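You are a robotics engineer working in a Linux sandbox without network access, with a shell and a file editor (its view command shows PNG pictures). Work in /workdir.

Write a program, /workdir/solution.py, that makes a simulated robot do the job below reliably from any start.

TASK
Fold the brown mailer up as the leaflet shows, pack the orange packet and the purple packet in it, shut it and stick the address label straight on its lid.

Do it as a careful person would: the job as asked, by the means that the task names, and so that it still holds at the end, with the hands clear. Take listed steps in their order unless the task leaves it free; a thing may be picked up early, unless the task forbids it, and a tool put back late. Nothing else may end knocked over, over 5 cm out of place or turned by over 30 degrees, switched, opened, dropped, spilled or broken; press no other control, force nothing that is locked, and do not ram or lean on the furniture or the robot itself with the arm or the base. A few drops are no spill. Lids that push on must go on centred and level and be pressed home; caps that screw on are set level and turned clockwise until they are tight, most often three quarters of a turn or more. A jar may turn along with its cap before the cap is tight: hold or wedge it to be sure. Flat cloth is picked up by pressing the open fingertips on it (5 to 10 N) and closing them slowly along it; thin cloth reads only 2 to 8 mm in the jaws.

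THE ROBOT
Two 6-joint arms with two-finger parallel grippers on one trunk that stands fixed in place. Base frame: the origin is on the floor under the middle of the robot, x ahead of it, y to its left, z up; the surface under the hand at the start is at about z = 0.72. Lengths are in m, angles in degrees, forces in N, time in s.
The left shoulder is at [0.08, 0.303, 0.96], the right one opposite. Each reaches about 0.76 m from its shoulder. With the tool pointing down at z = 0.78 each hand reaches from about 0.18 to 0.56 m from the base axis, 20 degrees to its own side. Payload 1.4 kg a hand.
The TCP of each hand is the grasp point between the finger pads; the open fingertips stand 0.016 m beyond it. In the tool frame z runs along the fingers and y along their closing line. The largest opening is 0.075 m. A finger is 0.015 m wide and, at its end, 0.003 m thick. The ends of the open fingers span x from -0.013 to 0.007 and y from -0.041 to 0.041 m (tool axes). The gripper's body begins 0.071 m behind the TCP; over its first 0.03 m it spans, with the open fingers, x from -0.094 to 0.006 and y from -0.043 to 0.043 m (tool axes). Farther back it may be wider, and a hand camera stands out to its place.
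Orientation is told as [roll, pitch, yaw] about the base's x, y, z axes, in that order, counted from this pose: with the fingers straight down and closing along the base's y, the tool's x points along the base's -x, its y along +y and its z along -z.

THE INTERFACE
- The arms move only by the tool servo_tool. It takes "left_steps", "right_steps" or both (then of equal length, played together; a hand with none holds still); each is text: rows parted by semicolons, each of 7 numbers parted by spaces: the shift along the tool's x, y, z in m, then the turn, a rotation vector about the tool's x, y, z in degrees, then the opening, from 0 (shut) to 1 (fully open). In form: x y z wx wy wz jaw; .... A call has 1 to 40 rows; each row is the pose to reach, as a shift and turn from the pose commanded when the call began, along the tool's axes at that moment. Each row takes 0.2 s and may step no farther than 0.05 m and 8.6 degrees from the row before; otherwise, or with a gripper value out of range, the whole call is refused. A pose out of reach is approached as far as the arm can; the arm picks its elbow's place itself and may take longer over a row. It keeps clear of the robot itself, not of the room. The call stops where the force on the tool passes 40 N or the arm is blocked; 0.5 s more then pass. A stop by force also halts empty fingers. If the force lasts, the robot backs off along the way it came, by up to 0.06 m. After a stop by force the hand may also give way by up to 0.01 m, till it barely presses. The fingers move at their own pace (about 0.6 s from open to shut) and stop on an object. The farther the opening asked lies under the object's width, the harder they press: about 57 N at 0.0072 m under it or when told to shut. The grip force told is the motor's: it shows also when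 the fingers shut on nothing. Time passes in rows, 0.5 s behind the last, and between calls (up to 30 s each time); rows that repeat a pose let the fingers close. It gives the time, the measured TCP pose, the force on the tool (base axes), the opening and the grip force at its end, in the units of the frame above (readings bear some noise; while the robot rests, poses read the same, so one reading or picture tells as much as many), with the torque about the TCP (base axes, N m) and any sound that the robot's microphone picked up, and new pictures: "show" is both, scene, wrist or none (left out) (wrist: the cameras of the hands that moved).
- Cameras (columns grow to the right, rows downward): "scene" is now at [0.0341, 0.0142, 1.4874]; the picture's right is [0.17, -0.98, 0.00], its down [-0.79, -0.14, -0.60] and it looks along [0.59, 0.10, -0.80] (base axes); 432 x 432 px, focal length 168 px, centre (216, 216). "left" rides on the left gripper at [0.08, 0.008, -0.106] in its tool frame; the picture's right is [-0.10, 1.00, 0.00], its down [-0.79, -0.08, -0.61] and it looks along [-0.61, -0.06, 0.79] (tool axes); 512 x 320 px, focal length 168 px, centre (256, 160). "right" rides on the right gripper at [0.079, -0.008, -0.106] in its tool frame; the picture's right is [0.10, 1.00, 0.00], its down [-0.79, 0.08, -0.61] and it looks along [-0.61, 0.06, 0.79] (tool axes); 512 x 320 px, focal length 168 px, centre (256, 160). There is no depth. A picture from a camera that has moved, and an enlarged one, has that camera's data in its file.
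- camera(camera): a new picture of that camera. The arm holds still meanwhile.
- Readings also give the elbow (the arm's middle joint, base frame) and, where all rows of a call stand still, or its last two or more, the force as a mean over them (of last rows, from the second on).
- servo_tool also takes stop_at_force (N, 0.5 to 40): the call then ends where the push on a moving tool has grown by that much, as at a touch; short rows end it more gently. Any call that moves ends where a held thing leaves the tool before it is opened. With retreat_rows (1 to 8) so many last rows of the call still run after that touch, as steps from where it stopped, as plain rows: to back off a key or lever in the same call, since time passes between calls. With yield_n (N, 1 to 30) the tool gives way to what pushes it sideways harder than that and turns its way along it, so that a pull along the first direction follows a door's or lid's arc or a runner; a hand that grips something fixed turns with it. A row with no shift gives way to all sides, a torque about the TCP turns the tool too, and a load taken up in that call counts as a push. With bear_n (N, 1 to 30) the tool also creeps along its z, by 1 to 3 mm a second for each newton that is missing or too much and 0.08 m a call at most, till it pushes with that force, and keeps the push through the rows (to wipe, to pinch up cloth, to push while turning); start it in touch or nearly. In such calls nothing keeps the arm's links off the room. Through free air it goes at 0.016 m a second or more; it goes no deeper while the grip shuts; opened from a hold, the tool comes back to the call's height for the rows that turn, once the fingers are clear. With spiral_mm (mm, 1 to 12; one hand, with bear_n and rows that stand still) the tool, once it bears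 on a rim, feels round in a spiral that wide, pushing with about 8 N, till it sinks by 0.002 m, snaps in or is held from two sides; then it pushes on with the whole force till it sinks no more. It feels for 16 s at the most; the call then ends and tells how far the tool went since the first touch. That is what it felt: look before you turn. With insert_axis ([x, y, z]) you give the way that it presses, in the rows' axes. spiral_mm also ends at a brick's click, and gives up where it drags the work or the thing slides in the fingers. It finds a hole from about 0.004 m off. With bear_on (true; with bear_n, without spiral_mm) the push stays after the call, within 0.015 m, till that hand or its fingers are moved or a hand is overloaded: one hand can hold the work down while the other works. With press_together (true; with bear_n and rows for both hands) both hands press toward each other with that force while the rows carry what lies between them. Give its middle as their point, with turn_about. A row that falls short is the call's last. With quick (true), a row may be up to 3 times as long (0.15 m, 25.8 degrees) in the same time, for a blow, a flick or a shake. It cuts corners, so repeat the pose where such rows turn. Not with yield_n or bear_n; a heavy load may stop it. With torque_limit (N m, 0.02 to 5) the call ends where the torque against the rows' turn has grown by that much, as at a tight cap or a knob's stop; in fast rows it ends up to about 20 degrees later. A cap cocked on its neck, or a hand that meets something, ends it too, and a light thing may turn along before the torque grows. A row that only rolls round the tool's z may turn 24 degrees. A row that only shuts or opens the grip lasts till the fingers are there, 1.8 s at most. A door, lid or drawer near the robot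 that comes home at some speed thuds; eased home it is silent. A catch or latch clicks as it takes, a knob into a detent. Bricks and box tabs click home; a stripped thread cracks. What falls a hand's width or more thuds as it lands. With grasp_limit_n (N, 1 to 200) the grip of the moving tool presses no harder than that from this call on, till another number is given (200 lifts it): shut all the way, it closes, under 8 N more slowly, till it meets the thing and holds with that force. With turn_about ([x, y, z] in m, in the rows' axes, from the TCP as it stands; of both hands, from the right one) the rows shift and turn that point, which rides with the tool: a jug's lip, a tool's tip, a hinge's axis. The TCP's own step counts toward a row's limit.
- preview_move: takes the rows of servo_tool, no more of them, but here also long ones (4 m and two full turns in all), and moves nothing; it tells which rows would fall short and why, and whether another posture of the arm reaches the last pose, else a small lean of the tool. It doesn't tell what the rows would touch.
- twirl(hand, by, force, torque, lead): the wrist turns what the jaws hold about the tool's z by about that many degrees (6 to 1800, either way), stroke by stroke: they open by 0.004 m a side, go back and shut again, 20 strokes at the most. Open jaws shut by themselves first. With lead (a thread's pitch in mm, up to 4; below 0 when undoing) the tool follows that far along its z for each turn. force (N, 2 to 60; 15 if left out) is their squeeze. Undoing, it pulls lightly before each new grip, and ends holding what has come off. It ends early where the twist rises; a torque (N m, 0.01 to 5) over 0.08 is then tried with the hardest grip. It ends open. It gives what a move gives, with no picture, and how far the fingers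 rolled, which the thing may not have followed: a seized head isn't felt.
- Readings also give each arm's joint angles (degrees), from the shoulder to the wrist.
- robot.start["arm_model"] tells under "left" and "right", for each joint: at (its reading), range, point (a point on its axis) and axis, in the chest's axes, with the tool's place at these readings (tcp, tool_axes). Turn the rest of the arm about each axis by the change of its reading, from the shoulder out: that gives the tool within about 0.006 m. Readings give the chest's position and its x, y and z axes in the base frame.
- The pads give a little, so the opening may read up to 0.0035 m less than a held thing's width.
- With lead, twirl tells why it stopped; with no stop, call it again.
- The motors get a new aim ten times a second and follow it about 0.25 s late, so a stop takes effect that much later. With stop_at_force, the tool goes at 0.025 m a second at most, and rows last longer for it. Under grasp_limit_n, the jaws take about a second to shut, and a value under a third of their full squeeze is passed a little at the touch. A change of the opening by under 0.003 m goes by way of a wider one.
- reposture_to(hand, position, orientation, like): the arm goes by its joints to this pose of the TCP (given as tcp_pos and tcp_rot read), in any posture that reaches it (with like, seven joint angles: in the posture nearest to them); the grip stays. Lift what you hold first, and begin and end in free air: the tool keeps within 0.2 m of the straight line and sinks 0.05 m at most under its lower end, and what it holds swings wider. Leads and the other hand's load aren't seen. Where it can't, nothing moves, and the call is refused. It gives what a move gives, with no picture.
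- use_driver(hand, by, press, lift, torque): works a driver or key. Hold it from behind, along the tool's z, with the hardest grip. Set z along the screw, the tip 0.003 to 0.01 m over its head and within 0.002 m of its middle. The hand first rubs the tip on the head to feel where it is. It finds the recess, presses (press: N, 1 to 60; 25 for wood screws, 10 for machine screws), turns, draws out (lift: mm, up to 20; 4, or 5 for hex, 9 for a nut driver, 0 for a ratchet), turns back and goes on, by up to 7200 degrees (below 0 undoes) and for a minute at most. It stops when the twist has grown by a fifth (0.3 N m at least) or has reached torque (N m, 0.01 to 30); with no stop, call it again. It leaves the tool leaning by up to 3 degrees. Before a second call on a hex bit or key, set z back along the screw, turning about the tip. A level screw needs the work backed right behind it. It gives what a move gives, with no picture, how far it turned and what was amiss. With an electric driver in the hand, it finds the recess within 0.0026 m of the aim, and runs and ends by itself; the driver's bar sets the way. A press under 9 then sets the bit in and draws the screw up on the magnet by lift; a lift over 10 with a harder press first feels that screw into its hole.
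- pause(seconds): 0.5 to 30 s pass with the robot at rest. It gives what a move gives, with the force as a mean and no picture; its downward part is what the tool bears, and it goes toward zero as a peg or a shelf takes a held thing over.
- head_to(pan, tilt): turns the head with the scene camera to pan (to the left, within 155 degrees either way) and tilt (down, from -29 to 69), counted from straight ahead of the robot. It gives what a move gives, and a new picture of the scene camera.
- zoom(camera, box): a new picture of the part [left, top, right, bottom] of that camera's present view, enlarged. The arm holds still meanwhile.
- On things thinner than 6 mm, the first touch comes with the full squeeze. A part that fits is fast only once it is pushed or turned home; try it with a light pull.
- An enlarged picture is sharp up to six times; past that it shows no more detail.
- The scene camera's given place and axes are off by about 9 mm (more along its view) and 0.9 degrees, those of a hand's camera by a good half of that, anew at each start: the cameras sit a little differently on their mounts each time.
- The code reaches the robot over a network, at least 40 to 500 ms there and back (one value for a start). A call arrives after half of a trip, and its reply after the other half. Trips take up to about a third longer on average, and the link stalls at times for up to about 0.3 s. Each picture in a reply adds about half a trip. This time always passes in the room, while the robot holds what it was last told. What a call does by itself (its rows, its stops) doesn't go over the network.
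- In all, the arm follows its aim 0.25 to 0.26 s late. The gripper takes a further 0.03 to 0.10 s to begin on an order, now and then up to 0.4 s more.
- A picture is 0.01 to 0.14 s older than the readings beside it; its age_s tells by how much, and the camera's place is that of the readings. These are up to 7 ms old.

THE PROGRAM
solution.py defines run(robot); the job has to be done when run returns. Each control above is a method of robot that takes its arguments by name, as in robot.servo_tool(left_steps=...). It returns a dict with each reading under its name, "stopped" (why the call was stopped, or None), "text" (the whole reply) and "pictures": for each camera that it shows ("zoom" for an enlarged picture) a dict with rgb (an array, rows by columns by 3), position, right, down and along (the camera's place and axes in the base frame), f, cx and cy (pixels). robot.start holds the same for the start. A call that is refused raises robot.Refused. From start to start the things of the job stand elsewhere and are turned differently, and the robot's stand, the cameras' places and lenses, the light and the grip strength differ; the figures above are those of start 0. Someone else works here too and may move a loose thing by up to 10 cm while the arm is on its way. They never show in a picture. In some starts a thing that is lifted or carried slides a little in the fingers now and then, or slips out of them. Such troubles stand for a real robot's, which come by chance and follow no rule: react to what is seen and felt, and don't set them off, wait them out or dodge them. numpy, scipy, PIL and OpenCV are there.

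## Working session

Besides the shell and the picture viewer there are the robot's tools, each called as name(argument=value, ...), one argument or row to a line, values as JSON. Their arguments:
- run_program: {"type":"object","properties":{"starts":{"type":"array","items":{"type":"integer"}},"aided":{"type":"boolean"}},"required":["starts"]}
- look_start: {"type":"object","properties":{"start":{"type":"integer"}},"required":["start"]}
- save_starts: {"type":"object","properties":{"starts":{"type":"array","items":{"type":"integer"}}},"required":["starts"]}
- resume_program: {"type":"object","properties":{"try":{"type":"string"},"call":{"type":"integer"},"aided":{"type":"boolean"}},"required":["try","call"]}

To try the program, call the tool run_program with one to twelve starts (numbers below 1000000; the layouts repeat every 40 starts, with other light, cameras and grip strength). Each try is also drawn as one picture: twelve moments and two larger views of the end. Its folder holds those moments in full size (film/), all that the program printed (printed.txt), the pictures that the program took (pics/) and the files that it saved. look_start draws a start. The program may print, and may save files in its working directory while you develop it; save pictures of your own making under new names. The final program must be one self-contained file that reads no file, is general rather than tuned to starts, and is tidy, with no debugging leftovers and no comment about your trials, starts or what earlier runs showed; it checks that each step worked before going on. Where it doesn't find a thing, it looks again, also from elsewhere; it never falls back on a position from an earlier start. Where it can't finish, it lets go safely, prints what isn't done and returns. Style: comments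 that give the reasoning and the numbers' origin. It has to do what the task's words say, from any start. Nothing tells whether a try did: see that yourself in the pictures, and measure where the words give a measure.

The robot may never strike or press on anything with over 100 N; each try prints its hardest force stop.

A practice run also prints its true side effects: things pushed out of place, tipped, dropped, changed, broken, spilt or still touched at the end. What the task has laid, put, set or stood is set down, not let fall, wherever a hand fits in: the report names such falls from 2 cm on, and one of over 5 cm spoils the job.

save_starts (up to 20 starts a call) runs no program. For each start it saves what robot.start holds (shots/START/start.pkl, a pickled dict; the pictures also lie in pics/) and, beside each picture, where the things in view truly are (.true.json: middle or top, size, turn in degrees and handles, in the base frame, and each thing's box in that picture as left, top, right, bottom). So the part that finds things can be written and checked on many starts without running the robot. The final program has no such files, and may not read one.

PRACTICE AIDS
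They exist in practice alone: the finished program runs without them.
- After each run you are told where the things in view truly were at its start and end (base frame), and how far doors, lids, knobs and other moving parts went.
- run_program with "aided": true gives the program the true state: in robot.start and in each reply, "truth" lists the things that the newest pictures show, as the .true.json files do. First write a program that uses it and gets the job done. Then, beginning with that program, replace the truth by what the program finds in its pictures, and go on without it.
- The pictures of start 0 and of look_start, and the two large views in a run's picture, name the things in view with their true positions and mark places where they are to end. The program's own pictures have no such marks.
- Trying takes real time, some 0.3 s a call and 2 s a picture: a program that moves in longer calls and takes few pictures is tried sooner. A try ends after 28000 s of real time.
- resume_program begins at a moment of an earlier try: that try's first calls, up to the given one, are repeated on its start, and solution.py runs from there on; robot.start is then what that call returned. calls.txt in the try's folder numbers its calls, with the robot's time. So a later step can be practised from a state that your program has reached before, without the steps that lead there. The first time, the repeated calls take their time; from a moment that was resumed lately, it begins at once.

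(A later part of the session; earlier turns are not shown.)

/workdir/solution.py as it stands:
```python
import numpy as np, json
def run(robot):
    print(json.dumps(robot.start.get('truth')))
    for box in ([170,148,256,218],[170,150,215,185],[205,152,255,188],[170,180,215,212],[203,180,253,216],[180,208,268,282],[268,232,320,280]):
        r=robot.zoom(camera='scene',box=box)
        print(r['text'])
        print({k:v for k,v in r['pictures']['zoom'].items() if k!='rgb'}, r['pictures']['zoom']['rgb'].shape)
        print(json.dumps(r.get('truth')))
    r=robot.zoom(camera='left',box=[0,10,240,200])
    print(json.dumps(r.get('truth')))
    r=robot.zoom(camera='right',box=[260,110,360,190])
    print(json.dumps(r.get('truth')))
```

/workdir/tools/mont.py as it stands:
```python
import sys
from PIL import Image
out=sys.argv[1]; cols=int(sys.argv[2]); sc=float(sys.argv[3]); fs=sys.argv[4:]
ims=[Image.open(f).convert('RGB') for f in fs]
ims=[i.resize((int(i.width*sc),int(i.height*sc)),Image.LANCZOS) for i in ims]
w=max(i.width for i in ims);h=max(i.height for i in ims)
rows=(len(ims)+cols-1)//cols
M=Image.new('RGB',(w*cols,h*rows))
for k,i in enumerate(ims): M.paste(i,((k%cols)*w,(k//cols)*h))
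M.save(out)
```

View /tmp/rect.png

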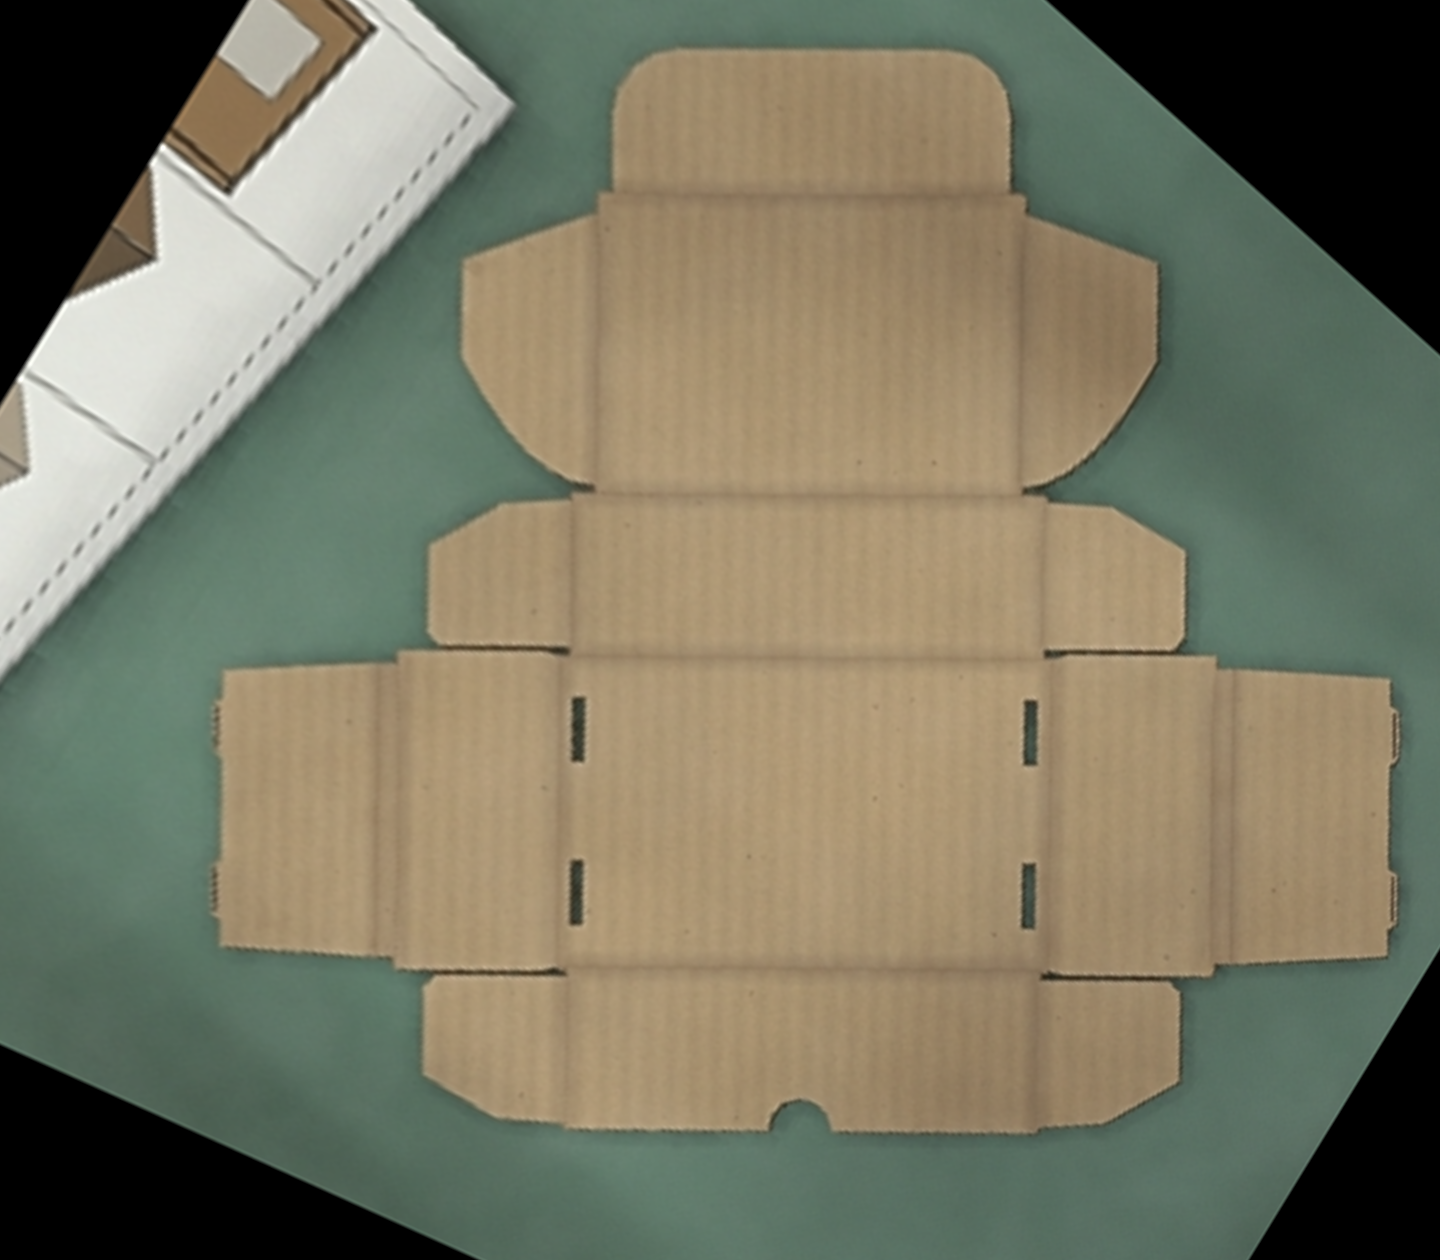

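```bash
cd /workdir; mkdir -p dev
cat > dev/base0.py <<'E'
import numpy as np, cv2, json, pickle, time
from scipy.spatial.transform import Rotation as Rot
np.set_printoptions(precision=4,suppress=True,linewidth=170)
DOWN=np.diag([-1.,1,-1])
def rv(v): return Rot.from_rotvec(np.radians(v)).as_matrix()
def rpy(a): return Rot.from_euler('xyz',a,degrees=True).as_matrix()@DOWN
def logd(R): return np.degrees(Rot.from_matrix(R).as_rotvec())
LOG=[]
class Rig:
    def __init__(s,robot):
        s.robot=robot;s.r=robot.start
        s.cmd={h:s.read(h) for h in('left','right')}
        s.jaw={h:1. for h in s.cmd}
    def read(s,h): return np.array(s.r[h+'_tcp_pos']),rpy(s.r[h+'_tcp_rot'])
    def go(s,h,p,R,jaw=None,step=.03,hold=1,**kw):
        p0,R0=s.cmd[h];p=np.array(p,float)
        if jaw is not None: s.jaw[h]=jaw
        d=R0.T@(p-p0);w=logd(R0.T@R)
        n=int(max(np.linalg.norm(d)/step,np.linalg.norm(w)/8))+1
        rows=[np.r_[d*t,w*t,s.jaw[h]] for t in list(np.arange(1,n+1)/n)+[1]*hold]
        t0=time.time()
        s.r=s.robot.servo_tool(**{h+'_steps':';'.join(' '.join('%.5f'%v for v in r) for r in rows)},**kw)
        s.cmd[h]=(p,R)
        pm,Rm=s.read(h)
        print(h,'t',s.r['time_s'],'cmd',p,'err',(pm-p)*1000,logd(Rm@R.T).round(1),'F',s.r[h+'_wrist_force'],s.r[h+'_joint angles'],s.r['stopped'],'rt %.1f'%(time.time()-t0))
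        LOG.append((h,p,R,s.r))
        return s.r
E
cat dev/base0.py > solution.py; cat >> solution.py <<'E'
def run(robot):
    g=Rig(robot)
    g.go('right',[.3,-.38,.96],DOWN)
    g.go('left',[.3,.38,.96],DOWN)
    r=robot.head_to(pan=0,tilt=62);print(r['text'])
    LOG.append(('scene',0,0,r))
    r=robot.zoom(camera='scene',box=[150,140,290,280]);LOG.append(('scene',0,0,r))
    for h,sg in(('left',1),('right',-1)):
        for p,a in [([.42,.05,.86],[0,0,-40]),([.42,.0,.80],[0,0,-40]),([.42,.0,.80],[0,0,0]),([.42,.0,.80],[0,0,40]),([.42,.0,.80],[0,0,-40]),([.42,.0,.80],[0,0,-90]),([.42,.0,.80],[0,0,-130]),([.42,.0,.80],[0,0,-40]),([.40,.05,.80],[0,-30,-40]),([.40,.05,.80],[25,0,-40]),([.40,.05,.80],[-25,0,-40]),([.40,.05,.80],[0,12,-40]),([.35,.1,.80],[0,0,-40]),([.5,.05,.80],[0,0,-40]),([.42,.0,.80],[0,0,-40])]:
            r=g.go(h,np.array(p)*[1,sg,1],rpy(np.array(a)*[sg,1,sg]),show='wrist')
        print(r['text'])
        g.go(h,[.42,0,.76],rpy([0,0,-40*sg]),jaw=0,show='wrist')
        for z in np.arange(.752,.722,-.003):
            g.go(h,[.42,0,z],rpy([0,0,-40*sg]),hold=2)
        r=robot.camera(camera=h);LOG.append((h,0,0,dict(g.r,**r)))
        r=robot.zoom(camera='scene',box=[150,140,290,280]);LOG.append(('scene',0,0,r))
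        g.go(h,[.42,0,.8],rpy([0,0,-40*sg]),jaw=1)
        g.go(h,[.3,.38*sg,.96],DOWN)
    pickle.dump(LOG,open('log.pkl','wb'))
E
```

```text
(no output)
```

run_program(
  starts=[1],
  aided=true,
)

```text
start 1: the program ran to its end; ended at 128 s after 66 calls; force stops 0; side effects: none; picture: runs/004_start1/film.png
truly, at the start (base frame, m): brown mailer middle [0.414, -0.024, 0.721], turned -91.0 degrees; orange packet middle [0.505, 0.259, 0.728], turned 54.0 degrees; brown mailer inside top [0.418, -0.024, 0.723], turned -91.0 degrees; purple packet middle [0.601, 0.2, 0.728], turned 85.0 degrees; address label middle [0.459, -0.368, 0.795], turned -84.0 degrees; brown mailer right front ear middle [0.333, -0.125, 0.721], turned to -0.0 degrees (shut 90.0, open 0.0); pin cap middle [0.38, 0.535, 0.738], turned -47.0 degrees; brown mailer right wall top middle [0.412, -0.166, 0.721], turned to 0.0 degrees (shut 90.0, open 0.0); brown mailer right outer wall middle [0.412, -0.135, 0.721], turned to -0.0 degrees (shut 90.0, open 0.0); brown mailer right inner wall middle [0.411, -0.196, 0.721], turned to 0.0 degrees (shut 90.0, open 0.0); brown mailer front wall middle [0.334, -0.023, 0.721], turned to 0.0 degrees (shut 90.0, open 0.0); wooden hub middle [0.39, 0.615, 0.746], turned -118.0 degrees; axle cap middle [0.445, 0.534, 0.742], turned 81.0 degrees; brown mailer right back ear middle [0.491, -0.128, 0.721], turned to 0.0 degrees (shut 90.0, open 0.0); bobbin cradle middle [0.465, 0.58, 0.73], turned -90.0 degrees; brown mailer back wall middle [0.494, -0.025, 0.721], turned to -0.0 degrees (shut 90.0, open 0.0)
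truly, at the end (base frame, m): brown mailer middle [0.413, -0.015, 0.722], turned -92.0 degrees; orange packet middle [0.505, 0.259, 0.728], turned 54.0 degrees; brown mailer inside top [0.417, -0.015, 0.723], turned -92.0 degrees; purple packet middle [0.601, 0.2, 0.728], turned 85.0 degrees; address label middle [0.459, -0.368, 0.795], turned -84.0 degrees; label feeder middle [0.507, -0.363, 0.757], turned -84.0 degrees; brown mailer right inner wall middle [0.408, -0.187, 0.722], turned to -0.0 degrees (shut 90.0, open 0.0); brown mailer right wall top middle [0.409, -0.157, 0.722], turned to -0.0 degrees (shut 90.0, open 0.0); bobbin cradle middle [0.465, 0.58, 0.73], turned -90.0 degrees; brown mailer left inner wall middle [0.418, 0.157, 0.722], turned to -0.0 degrees (shut 90.0, open 0.0); brown mailer right front ear middle [0.332, -0.115, 0.722], turned to 0.0 degrees (shut 90.0, open 0.0); brown mailer right outer wall middle [0.41, -0.126, 0.722], turned to 0.0 degrees (shut 90.0, open 0.0); brown mailer left wall top middle [0.417, 0.127, 0.722], turned to -0.0 degrees (shut 90.0, open 0.0); die spring middle [0.36, -0.684, 0.73], turned -90.0 degrees; brown mailer left front ear middle [0.338, 0.09, 0.722], turned to 0.0 degrees (shut 90.0, open 0.0); side guide middle [0.45, -0.66, 0.728], turned -90.0 degrees
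truly, parts that move: brown mailer right front ear turns from 90 (shut) to 0 (open) degrees: -0 at the start, -0 to -0 on the way, 0 at the end; brown mailer right wall top turns from 90 (shut) to 0 (open) degrees: 0 at the start, 0 to 0 on the way, -0 at the end; brown mailer right outer wall turns from 90 (shut) to 0 (open) degrees: -0 at the start, -0 to 0.2 on the way, 0 at the end; brown mailer right inner wall turns from 90 (shut) to 0 (open) degrees: 0 at the start, 0 to 0 on the way, -0 at the end; brown mailer front wall turns from 90 (shut) to 0 (open) degrees: 0 at the start, 0 to 0.2 on the way, 0.2 at the end; brown mailer right back ear turns from 90 (shut) to 0 (open) degrees: 0 at the start, 0 to 0 on the way, 0 at the end; brown mailer back wall turns from 90 (shut) to 0 (open) degrees: -0 at the start, -0 to -0 on the way, 0 at the end; brown mailer left inner wall turns from 90 (shut) to 0 (open) degrees: 0 at the start, 0 to 0 on the way, -0 at the end
0.6]
right_ft_torque: [0.02, 0.02, 0.01]
right_grip_width: 0.0749
right_grip_force: 0.0
right_joint angles: [40.8, 59.5, 0.0, 57.1, 63.6, 90.1, 0.7]
right_elbow: [0.2472, -0.1359, 1.0935]
right joints allow a turn about the tool's z of: [120.0, -120.0]
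chest position: [-0.0001, -0.0002, 0.96]
chest axes: [[1.0, 0.0, 0.0], [0.0, 1.0, 0.0], [0.0, 0.0, 1.0]]
head pan, tilt: [0.1, 61.9]
right t 105.8 cmd [0.42 0.   0.76] err [-18.8  -5.    2. ] [ 0.4 -0.5 -0. ] F [-0.2, 0.4, 0.7] [40.8, 62.2, 0.0, 60.1, 57.0, 90.0, 0.7] None rt 1.2
right t 107.4 cmd [0.42  0.    0.752] err [-19.1  -4.9   1.1] [ 0.3 -0.4  0.1] F [-5.1, -4.3, 1.6] [40.8, 63.1, 0.0, 60.5, 55.9, 90.0, 0.7] None rt 0.9
right t 108.8 cmd [0.42  0.    0.749] err [-19.1  -4.8   1.6] [ 0.3 -0.4  0.1] F [-3.4, -2.6, 1.3] [40.8, 63.4, 0.0, 60.5, 55.6, 90.0, 0.8] None rt 0.7
right t 110.2 cmd [0.42  0.    0.746] err [-19.2  -5.6   0.7] [ 0.3 -0.3 -0. ] F [-5.9, -5.1, 2.3] [40.8, 63.8, 0.0, 60.7, 55.2, 90.0, 0.8] None rt 0.9
right t 111.6 cmd [0.42  0.    0.743] err [-19.2  -5.7   1.4] [ 0.3 -0.4 -0. ] F [0.8, 0.1, 1.4] [40.8, 63.9, 0.0, 61.0, 54.6, 90.0, 0.8] None rt 0.9
right t 113.0 cmd [0.42 0.   0.74] err [-18.9  -5.6   1.3] [ 0.3 -0.3 -0. ] F [-4.2, -2.4, 1.6] [40.7, 64.4, 0.0, 60.7, 54.5, 90.0, 0.8] None rt 0.9
right t 114.5 cmd [0.42  0.    0.737] err [-19.1  -5.7   3.7] [ 0.2 -0.2 -0. ] F [-6.0, -4.5, 5.4] [40.7, 64.6, 0.0, 60.6, 54.5, 90.0, 0.8] None rt 1.3
right t 115.9 cmd [0.42  0.    0.734] err [-19.3  -5.8   6.2] [ 0.1 -0.2  0. ] F [-2.8, -1.1, 9.8] [40.7, 64.6, 0.0, 60.6, 54.5, 90.0, 0.8] None rt 1.5
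right t 117.3 cmd [0.42  0.    0.731] err [-19.4  -5.7   8.6] [ 0.1 -0.2  0. ] F [-2.4, -0.7, 13.6] [40.7, 64.7, 0.0, 60.6, 54.5, 90.0, 0.8] None rt 1.4
right t 118.7 cmd [0.42  0.    0.728] err [-19.6  -6.   10.9] [ 0.1 -0.1 -0. ] F [-2.6, -1.1, 16.7] [40.7, 64.8, 0.0, 60.6, 54.5, 90.0, 0.8] None rt 1.4
right t 120.1 cmd [0.42  0.    0.725] err [-19.7  -6.1  13.5] [0. 0. 0.] F [1.8, 3.8, 20.5] [40.7, 64.9, 0.0, 60.5, 54.6, 90.0, 0.8] None rt 1.8
right t 121.5 cmd [0.42  0.    0.722] err [-19.6  -6.5  16. ] [-0.1  0.1 -0. ] F [-2.2, 1.0, 22.9] [40.7, 65.1, 0.0, 60.3, 54.7, 90.0, 0.8] None rt 1.8
right t 124.1 cmd [0.42 0.   0.8 ] err [-18.1  -9.8  -1.7] [-0.4 -0.2  0.4] F [0.9, -0.1, -2.6] [40.5, 59.4, 0.0, 57.2, 63.5, 90.5, 0.1] None rt 2.0
right t 128.1 cmd [ 0.3  -0.38  0.96] err [-17.4  -6.5  -2.8] [-0.1 -0.1 -0. ] F [-1.7, 0.8, -2.5] [-17.9, 1.9, 0.0, 107.8, 70.1, 90.1, -17.9] None rt 3.2
```

```bash
cd /workdir; ls runs/*start1; cut -c1-250 runs/*_start1/printed.txt | head -80
```

```text
calls.txt
film
film.png
log.pkl
pics
printed.txt
solution.py
right t 2.5 cmd [ 0.3  -0.38  0.96] err [-1.1  0.1  0.6] [-0.1  0.2 -0.1] F [-4.1, 0.2, -1.3] [-15.7, 5.1, 0.0, 103.7, 71.4, 90.1, -15.6] None rt 1.5
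left t 4.3 cmd [0.3  0.38 0.96] err [-1.5  0.7  2.2] [ 0.3 -0.1 -0.3] F [0.0, 0.0, 1.7] [-15.7, 4.6, 0.0, 103.8, 71.3, 90.2, -16.0] None rt 1.1
time_s: 5.7
left_tcp_pos: [0.2984, 0.3807, 0.9622]
left_tcp_rot: [0.3, -0.1, -0.3]
left_wrist_force: [0.0, -0.2, 0.5]
left_ft_torque: [0.0, 0.03, -0.01]
left_grip_width: 0.0748
left_grip_force: 0.2
left_joint angles: [-15.7, 4.6, 0.0, 103.8, 71.3, 90.2, -16.0]
left_elbow: [0.0985, 0.3113, 1.226]
right_tcp_pos: [0.2991, -0.3799, 0.9606]
right_tcp_rot: [0.0, 0.2, -0.1]
right_wrist_force: [-2.5, 1.6, -0.5]
right_ft_torque: [-0.05, 0.04, -0.04]
right_grip_width: 0.0749
right_grip_force: 0.1
right_joint angles: [-15.7, 5.1, 0.0, 103.7, 71.3, 90.1, -15.6]
right_elbow: [0.1024, -0.3125, 1.224]
chest position: [-0.0001, -0.0002, 0.96]
chest axes: [[1.0, 0.0, 0.0], [0.0, 1.0, 0.0], [0.0, 0.0, 1.0]]
head pan, tilt: [0.1, 61.9]
left t 10.0 cmd [0.42 0.05 0.86] err [0.7 0.2 0.4] [-0.5 -0.4  0.2] F [-6.5, 5.0, -0.2] [35.1, 52.3, 0.0, 56.0, 71.1, 89.9, -4.6] None rt 2.6
left t 11.7 cmd [0.42 0.   0.8 ] err [-0.9  1.   1.3] [ 0.   0.4 -0.2] F [-8.7, 6.6, 0.2] [39.7, 66.3, 0.0, 43.0, 71.0, 89.8, -0.5] None rt 1.3
left t 14.1 cmd [0.42 0.   0.8 ] err [-2.1  0.2 -1.2] [ 0.2  0.3 -0.4] F [7.3, -5.3, -0.6] [36.7, 62.6, 0.0, 50.8, 66.9, 90.0, 36.4] None rt 1.5
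left t 16.5 cmd [0.42 0.   0.8 ] err [-1.4  0.6 -1.2] [ 0.1  0.2 -0.2] F [-0.5, -0.3, -1.6] [34.6, 54.9, 0.0, 65.6, 59.7, 89.9, 74.4] None rt 1.5
left t 19.9 cmd [0.42 0.   0.8 ] err [-0.8  0.8 -0.7] [0.1 0.1 0.3] F [7.7, -5.9, 0.0] [39.8, 66.1, 0.0, 44.0, 70.1, 90.0, 0.1] None rt 2.1
left t 22.4 cmd [0.42 0.   0.8 ] err [-1.   1.1 -0.9] [0.1 0.2 0.5] F [-3.6, 3.8, -0.8] [43.6, 60.8, 0.0, 54.2, 65.2, 89.9, -45.9] None rt 2.1
left t 24.8 cmd [0.42 0.   0.8 ] err [-1.5  1.2 -1.2] [0.1 0.2 0.2] F [6.3, -6.0, -0.6] [45.2, 52.9, 0.0, 69.5, 57.8, 90.0, -84.6] None rt 1.8
left t 28.4 cmd [0.42 0.   0.8 ] err [-1.9  0.8 -1.7] [ 0.1  0.2 -0.3] F [8.1, -7.8, -1.4] [39.9, 66.0, 0.0, 44.4, 69.9, 90.0, -0.4] None rt 2.3
left t 30.3 cmd [0.4  0.05 0.8 ] err [-0.4  0.9 -0.9] [0.2 0.2 0.2] F [4.0, -3.9, -2.3] [35.8, 28.8, 0.0, 114.9, 6.7, 88.1, -3.4] None rt 2.5
left t 32.5 cmd [0.4  0.05 0.8 ] err [-0.6  0.4  0.2] [-0.2  0.1 -0.1] F [-6.7, 6.9, 1.6] [45.3, 54.0, 0.0, 70.7, 57.6, 114.7, 5.7] None rt 1.6
left t 35.1 cmd [0.4  0.05 0.8 ] err [1.3 0.5 0.9] [ 0.1 -0.5  0.2] F [-9.6, 4.8, 1.5] [28.2, 57.1, 0.0, 64.5, 63.4, 65.9, -12.8] None rt 1.9
left t 37.3 cmd [0.4  0.05 0.8 ] err [ 0.3 -0.5  0.9] [-0.5  0.  -0.1] F [-9.2, 6.6, 0.3] [36.8, 67.6, 0.0, 43.8, 80.3, 90.3, -3.3] None rt 1.4
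left t 39.0 cmd [0.35 0.1  0.8 ] err [ 0.5  1.1 -1.4] [0.2 0.2 0.2] F [4.7, -3.9, -2.1] [35.0, 37.7, 0.0, 97.2, 45.5, 90.1, -4.8] None rt 1.2
left t 41.3 cmd [0.5  0.05 0.8 ] err [-18.5   6.8   2.5] [ 0.1 -0.2  0.2] F [-0.5, -0.5, 0.3] [30.9, 79.7, 0.0, 16.0, 84.2, 90.1, -8.9] None rt 1.6
left t 43.3 cmd [0.42 0.   0.8 ] err [-18.7   7.9  -2. ] [ 0.2  0.2 -0.4] F [4.4, -3.3, -1.3] [40.5, 59.8, 0.0, 56.4, 64.1, 90.0, 0.1] None rt 1.3
time_s: 43.3
left_tcp_pos: [0.4013, 0.0079, 0.798]
left_tcp_rot: [0.0, 0.3, -40.4]
left_wrist_force: [4.4, -3.3, -1.3]
left_ft_torque: [0.04, -0.01, -0.03]
left_grip_width: 0.0748
left_grip_force: 0.1
left_joint angles: [40.5, 59.8, 0.0, 56.4, 64.1, 90.0, 0.1]
left_elbow: [0.2474, 0.1379, 1.0903]
right_tcp_pos: [0.2995, -0.3798, 0.9603]
right_tcp_rot: [0.0, 0.1, -0.1]
right_wrist_force: [-0.1, 0.6, -0.3]
right_ft_torque: [-0.05, 0.01, -0.02]
right_grip_width: 0.0749
right_grip_force: 0.1
right_joint angles: [-15.7, 5.2, 0.0, 103.6, 71.3, 90.0, -15.6]
right_elbow: [0.1024, -0.3125, 1.224]
left joints allow a turn about the tool's z of: [120.0, -120.0]
chest position: [-0.0001, -0.0002, 0.96]
chest axes: [[1.0, 0.0, 0.0], [0.0, 1.0, 0.0], [0.0, 0.0, 1.0]]
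head pan, tilt: [0.1, 61.9]
left t 44.8 cmd [0.42 0.   0.76] err [-17.9   6.7   0.7] [-0.1 -0.2  0. ] F [-1.1, 0.8, 2.5] [40.6, 62.6, 0.0, 59.6, 57.5, 90.1, 0.6] None rt 1.2
left t 46.4 cmd [0.42  0.    0.752] err [-18.7   6.    1.1] [ 0.  -0.1 -0.1] F [0.2, -0.1, 1.8] [40.7, 63.4, 0.0, 59.9, 56.6, 90.1, 0.6] None rt 0.8
left t 47.8 cmd [0.42  0.    0.749] err [-18.7   6.6   0.9] [ 0.1 -0.1  0. ] F [-5.2, 5.4, 1.9] [40.7, 63.9, 0.0, 59.7, 56.3, 90.1, 0.6] None rt 0.8
left t 49.2 cmd [0.42  0.    0.746] err [-18.8   5.6   1.5] [-0.1 -0.2 -0.1] F [-1.1, 0.0, 1.8] [40.7, 64.0, 0.0, 60.0, 55.8, 90.1, 0.6] None rt 0.7
left t 50.6 cmd [0.42  0.    0.743] err [-18.8   5.8   1.1] [ 0.  -0.1 -0.1] F [-0.5, 0.9, 1.8] [40.7, 64.4, 0.0, 60.1, 55.4, 90.1, 0.6] None rt 0.7
left t 52.1 cmd [0.42 0.   0.74] err [-18.8   5.8   2.1] [ 0.  -0.1 -0.1] F [0.2, -0.5, 2.8] [40.7, 64.6, 0.0, 60.2, 55.0, 90.1, 0.7] None rt 0.8
left t 53.5 cmd [0.42  0.    0.737] err [-18.9   5.8   3.5] [ 0.  -0.1 -0.1] F [-1.4, 1.6, 5.5] [40.7, 64.8, 0.0, 60.2, 54.9, 90.1, 0.7] None rt 1.3
left t 54.9 cmd [0.42  0.    0.734] err [-19.    5.9   6. ] [ 0.  -0.1 -0.1] F [-2.3, 2.4, 8.1] [40.7, 64.9, 0.0, 60.2, 54.8, 90.1, 0.7] None rt 1.3
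left t 56.3 cmd [0.42  0.    0.731] err [-19.2   6.1   8.1] [ 0.1 -0.1 -0.1] F [-1.2, 1.3, 12.1] [40.7, 64.9, 0.0, 60.2, 54.8, 90.1, 0.7] None rt 1.5
left t 57.7 cmd [0.42  0.    0.728] err [-19.    6.6  10.7] [ 0.1  0.  -0. ] F [-4.2, 1.9, 14.3] [40.7, 65.2, 0.0, 60.0, 55.0, 90.1, 0.7] None rt 1.5
left t 59.1 cmd [0.42  0.    0.725] err [-19.5   6.5  13.4] [ 0.3  0.2 -0. ] F [-1.4, 1.0, 19.0] [40.7, 65.4, 0.0, 59.6, 55.3, 90.1, 0.7] None rt 1.6
left t 60.5 cmd [0.42  0.    0.722] err [-20.    6.3  15.9] [ 0.3  0.2 -0.1] F [1.9, -1.4, 23.1] [40.8, 65.5, 0.0, 59.6, 55.3, 90.1, 0.7] None rt 1.5
left t 63.1 cmd [0.42 0.   0.8 ] err [-19.8   5.7  -2.3] [-0.4  0.5  0.4] F [-0.5, 0.6, -2.3] [40.5, 59.7, 0.0, 56.7, 63.7, 89.4, 1.0] None rt 1.6
left t 67.1 cmd [0.3  0.38 0.96] err [-18.5   6.8  -0.8] [ 0.2 -0.1  0.1] F [3.4, 0.7, -1.9] [-18.0, 1.6, 0.0, 107.7, 70.5, 90.2, -17.9] None rt 2.7
right t 70.7 cmd [ 0.42 -0.05  0.86] err [0.8 1.9 0.3] [ 0.3 -0.2 -0.2] F [-1.0, -1.1, 0.8] [35.3, 53.1, 0.0, 54.7, 71.9, 89.9, -4.5] None rt 2.2
right t 72.5 cmd [ 0.42 -0.    0.8 ] err [0.3 0.3 1.7] [0.2 0.1 0.3] F [-7.5, -6.3, 0.3] [39.8, 66.2, 0.0, 43.2, 70.5, 89.8, -0.5] None rt 1.3
right t 74.8 cmd [ 0.42 -0.    0.8 ] err [-0.6 -0.3 -2. ] [-0.2  0.3  0.4] F [7.6, 5.9, -1.5] [36.6, 63.1, 0.0, 50.2, 67.1, 90.0, 36.3] None rt 2.0
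right t 77.2 cmd [ 0.42 -0.    0.8 ] err [-0.8 -0.8 -1.6] [-0.1  0.1  0.4] F [6.4, 4.9, -0.8] [34.6, 55.1, 0.0, 65.4, 59.6, 90.0, 74.2] None rt 1.7
right t 80.8 cmd [ 0.42 -0.    0.8 ] err [1.1 1.1 1.6] [ 0.3 -0.3 -0.1] F [-0.9, -1.0, -0.9] [39.8, 66.3, 0.0, 43.0, 70.4, 90.0, -0.1] None rt 2.1
right t 83.5 cmd [ 0.42 -0.    0.8 ] err [-0.7 -0.2 -1. ] [-0.1  0.2 -0.1] F [-4.7, -4.6, 0.1] [43.7, 61.0, 0.0, 54.0, 65.3, 90.0, -46.2] None rt 2.0
right t 85.8 cmd [ 0.42 -0.    0.8 ] err [-1.  -0.7 -1.7] [-0.2  0.2 -0.2] F [-2.5, -2.9, -0.8] [45.2, 53.2, 0.0, 69.0, 58.1, 90.0, -84.6] None rt 1.9
right t 89.4 cmd [ 0.42 -0.    0.8 ] err [-1.1 -0.8 -1.7] [0.  0.1 0.3] F [7.3, 6.6, -0.9] [39.8, 66.0, 0.0, 44.3, 69.8, 89.9, -0.4] None rt 3.1
```

```bash
cd /workdir; P=runs/004_start1/pics; ls $P/*.png | xargs -n1 basename | tr '\n' ' '; python3 tools/mont.py /tmp/m.png 3 1 $P/004_zoom.png $P/005_left.png $P/006_left.png $P/013_left.png $P/03[12]_left.png $P/03[23]_zoom.png
```

```text
000_left.png 000_right.png 000_scene.png 003_scene.png 004_zoom.png 005_left.png 006_left.png 008_left.png 009_left.png 010_left.png 012_left.png 013_left.png 014_left.png 016_left.png 017_left.png 018_left.png 020_left.png 021_left.png 022_left.png 024_left.png 025_left.png 040_left.png 041_zoom.png 045_right.png 047_right.png 048_right.png 049_right.png 051_right.png 052_right.png 054_right.png 055_right.png 057_right.png 058_right.png 059_right.png 061_right.png 062_right.png 063_right.png 065_right.png 066_right.png 080_right.png 081_zoom.png Traceback (most recent call last):
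  File "/workdir/tools/mont.py", line 4, in <module>
    ims=[Image.open(f).convert('RGB') for f in fs]
         ~~~~~~~~~~^^^
    fp = builtins.open(filename, "rb")
FileNotFoundError: [Errno 2] No such file or directory: 'runs/004_start1/pics/03[12]_left.png'
```

View /tmp/m.png

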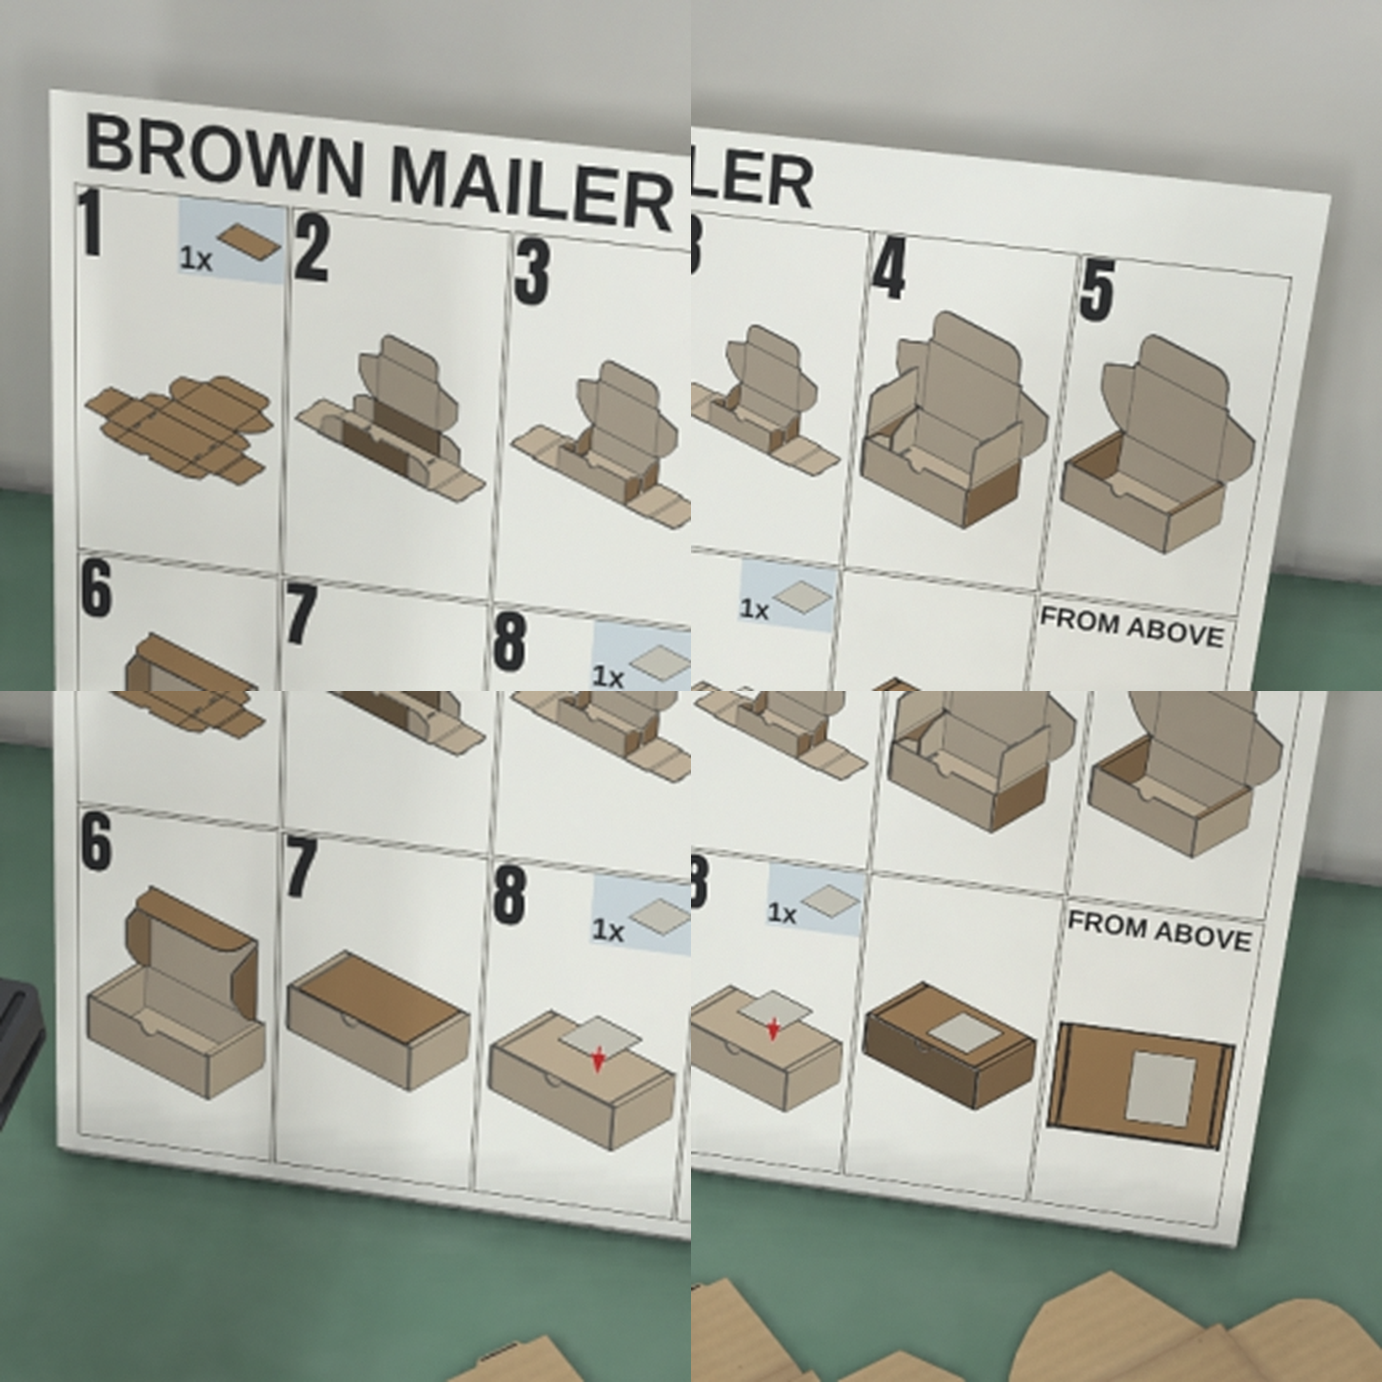

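```bash
cd /workdir; P=runs/004_start1/pics; python3 tools/mont.py /tmp/m.png 3 1 $P/005_left.png $P/006_left.png $P/016_left.png $P/025_left.png $P/040_left.png $P/041_zoom.png
```

```text
(no output)
```

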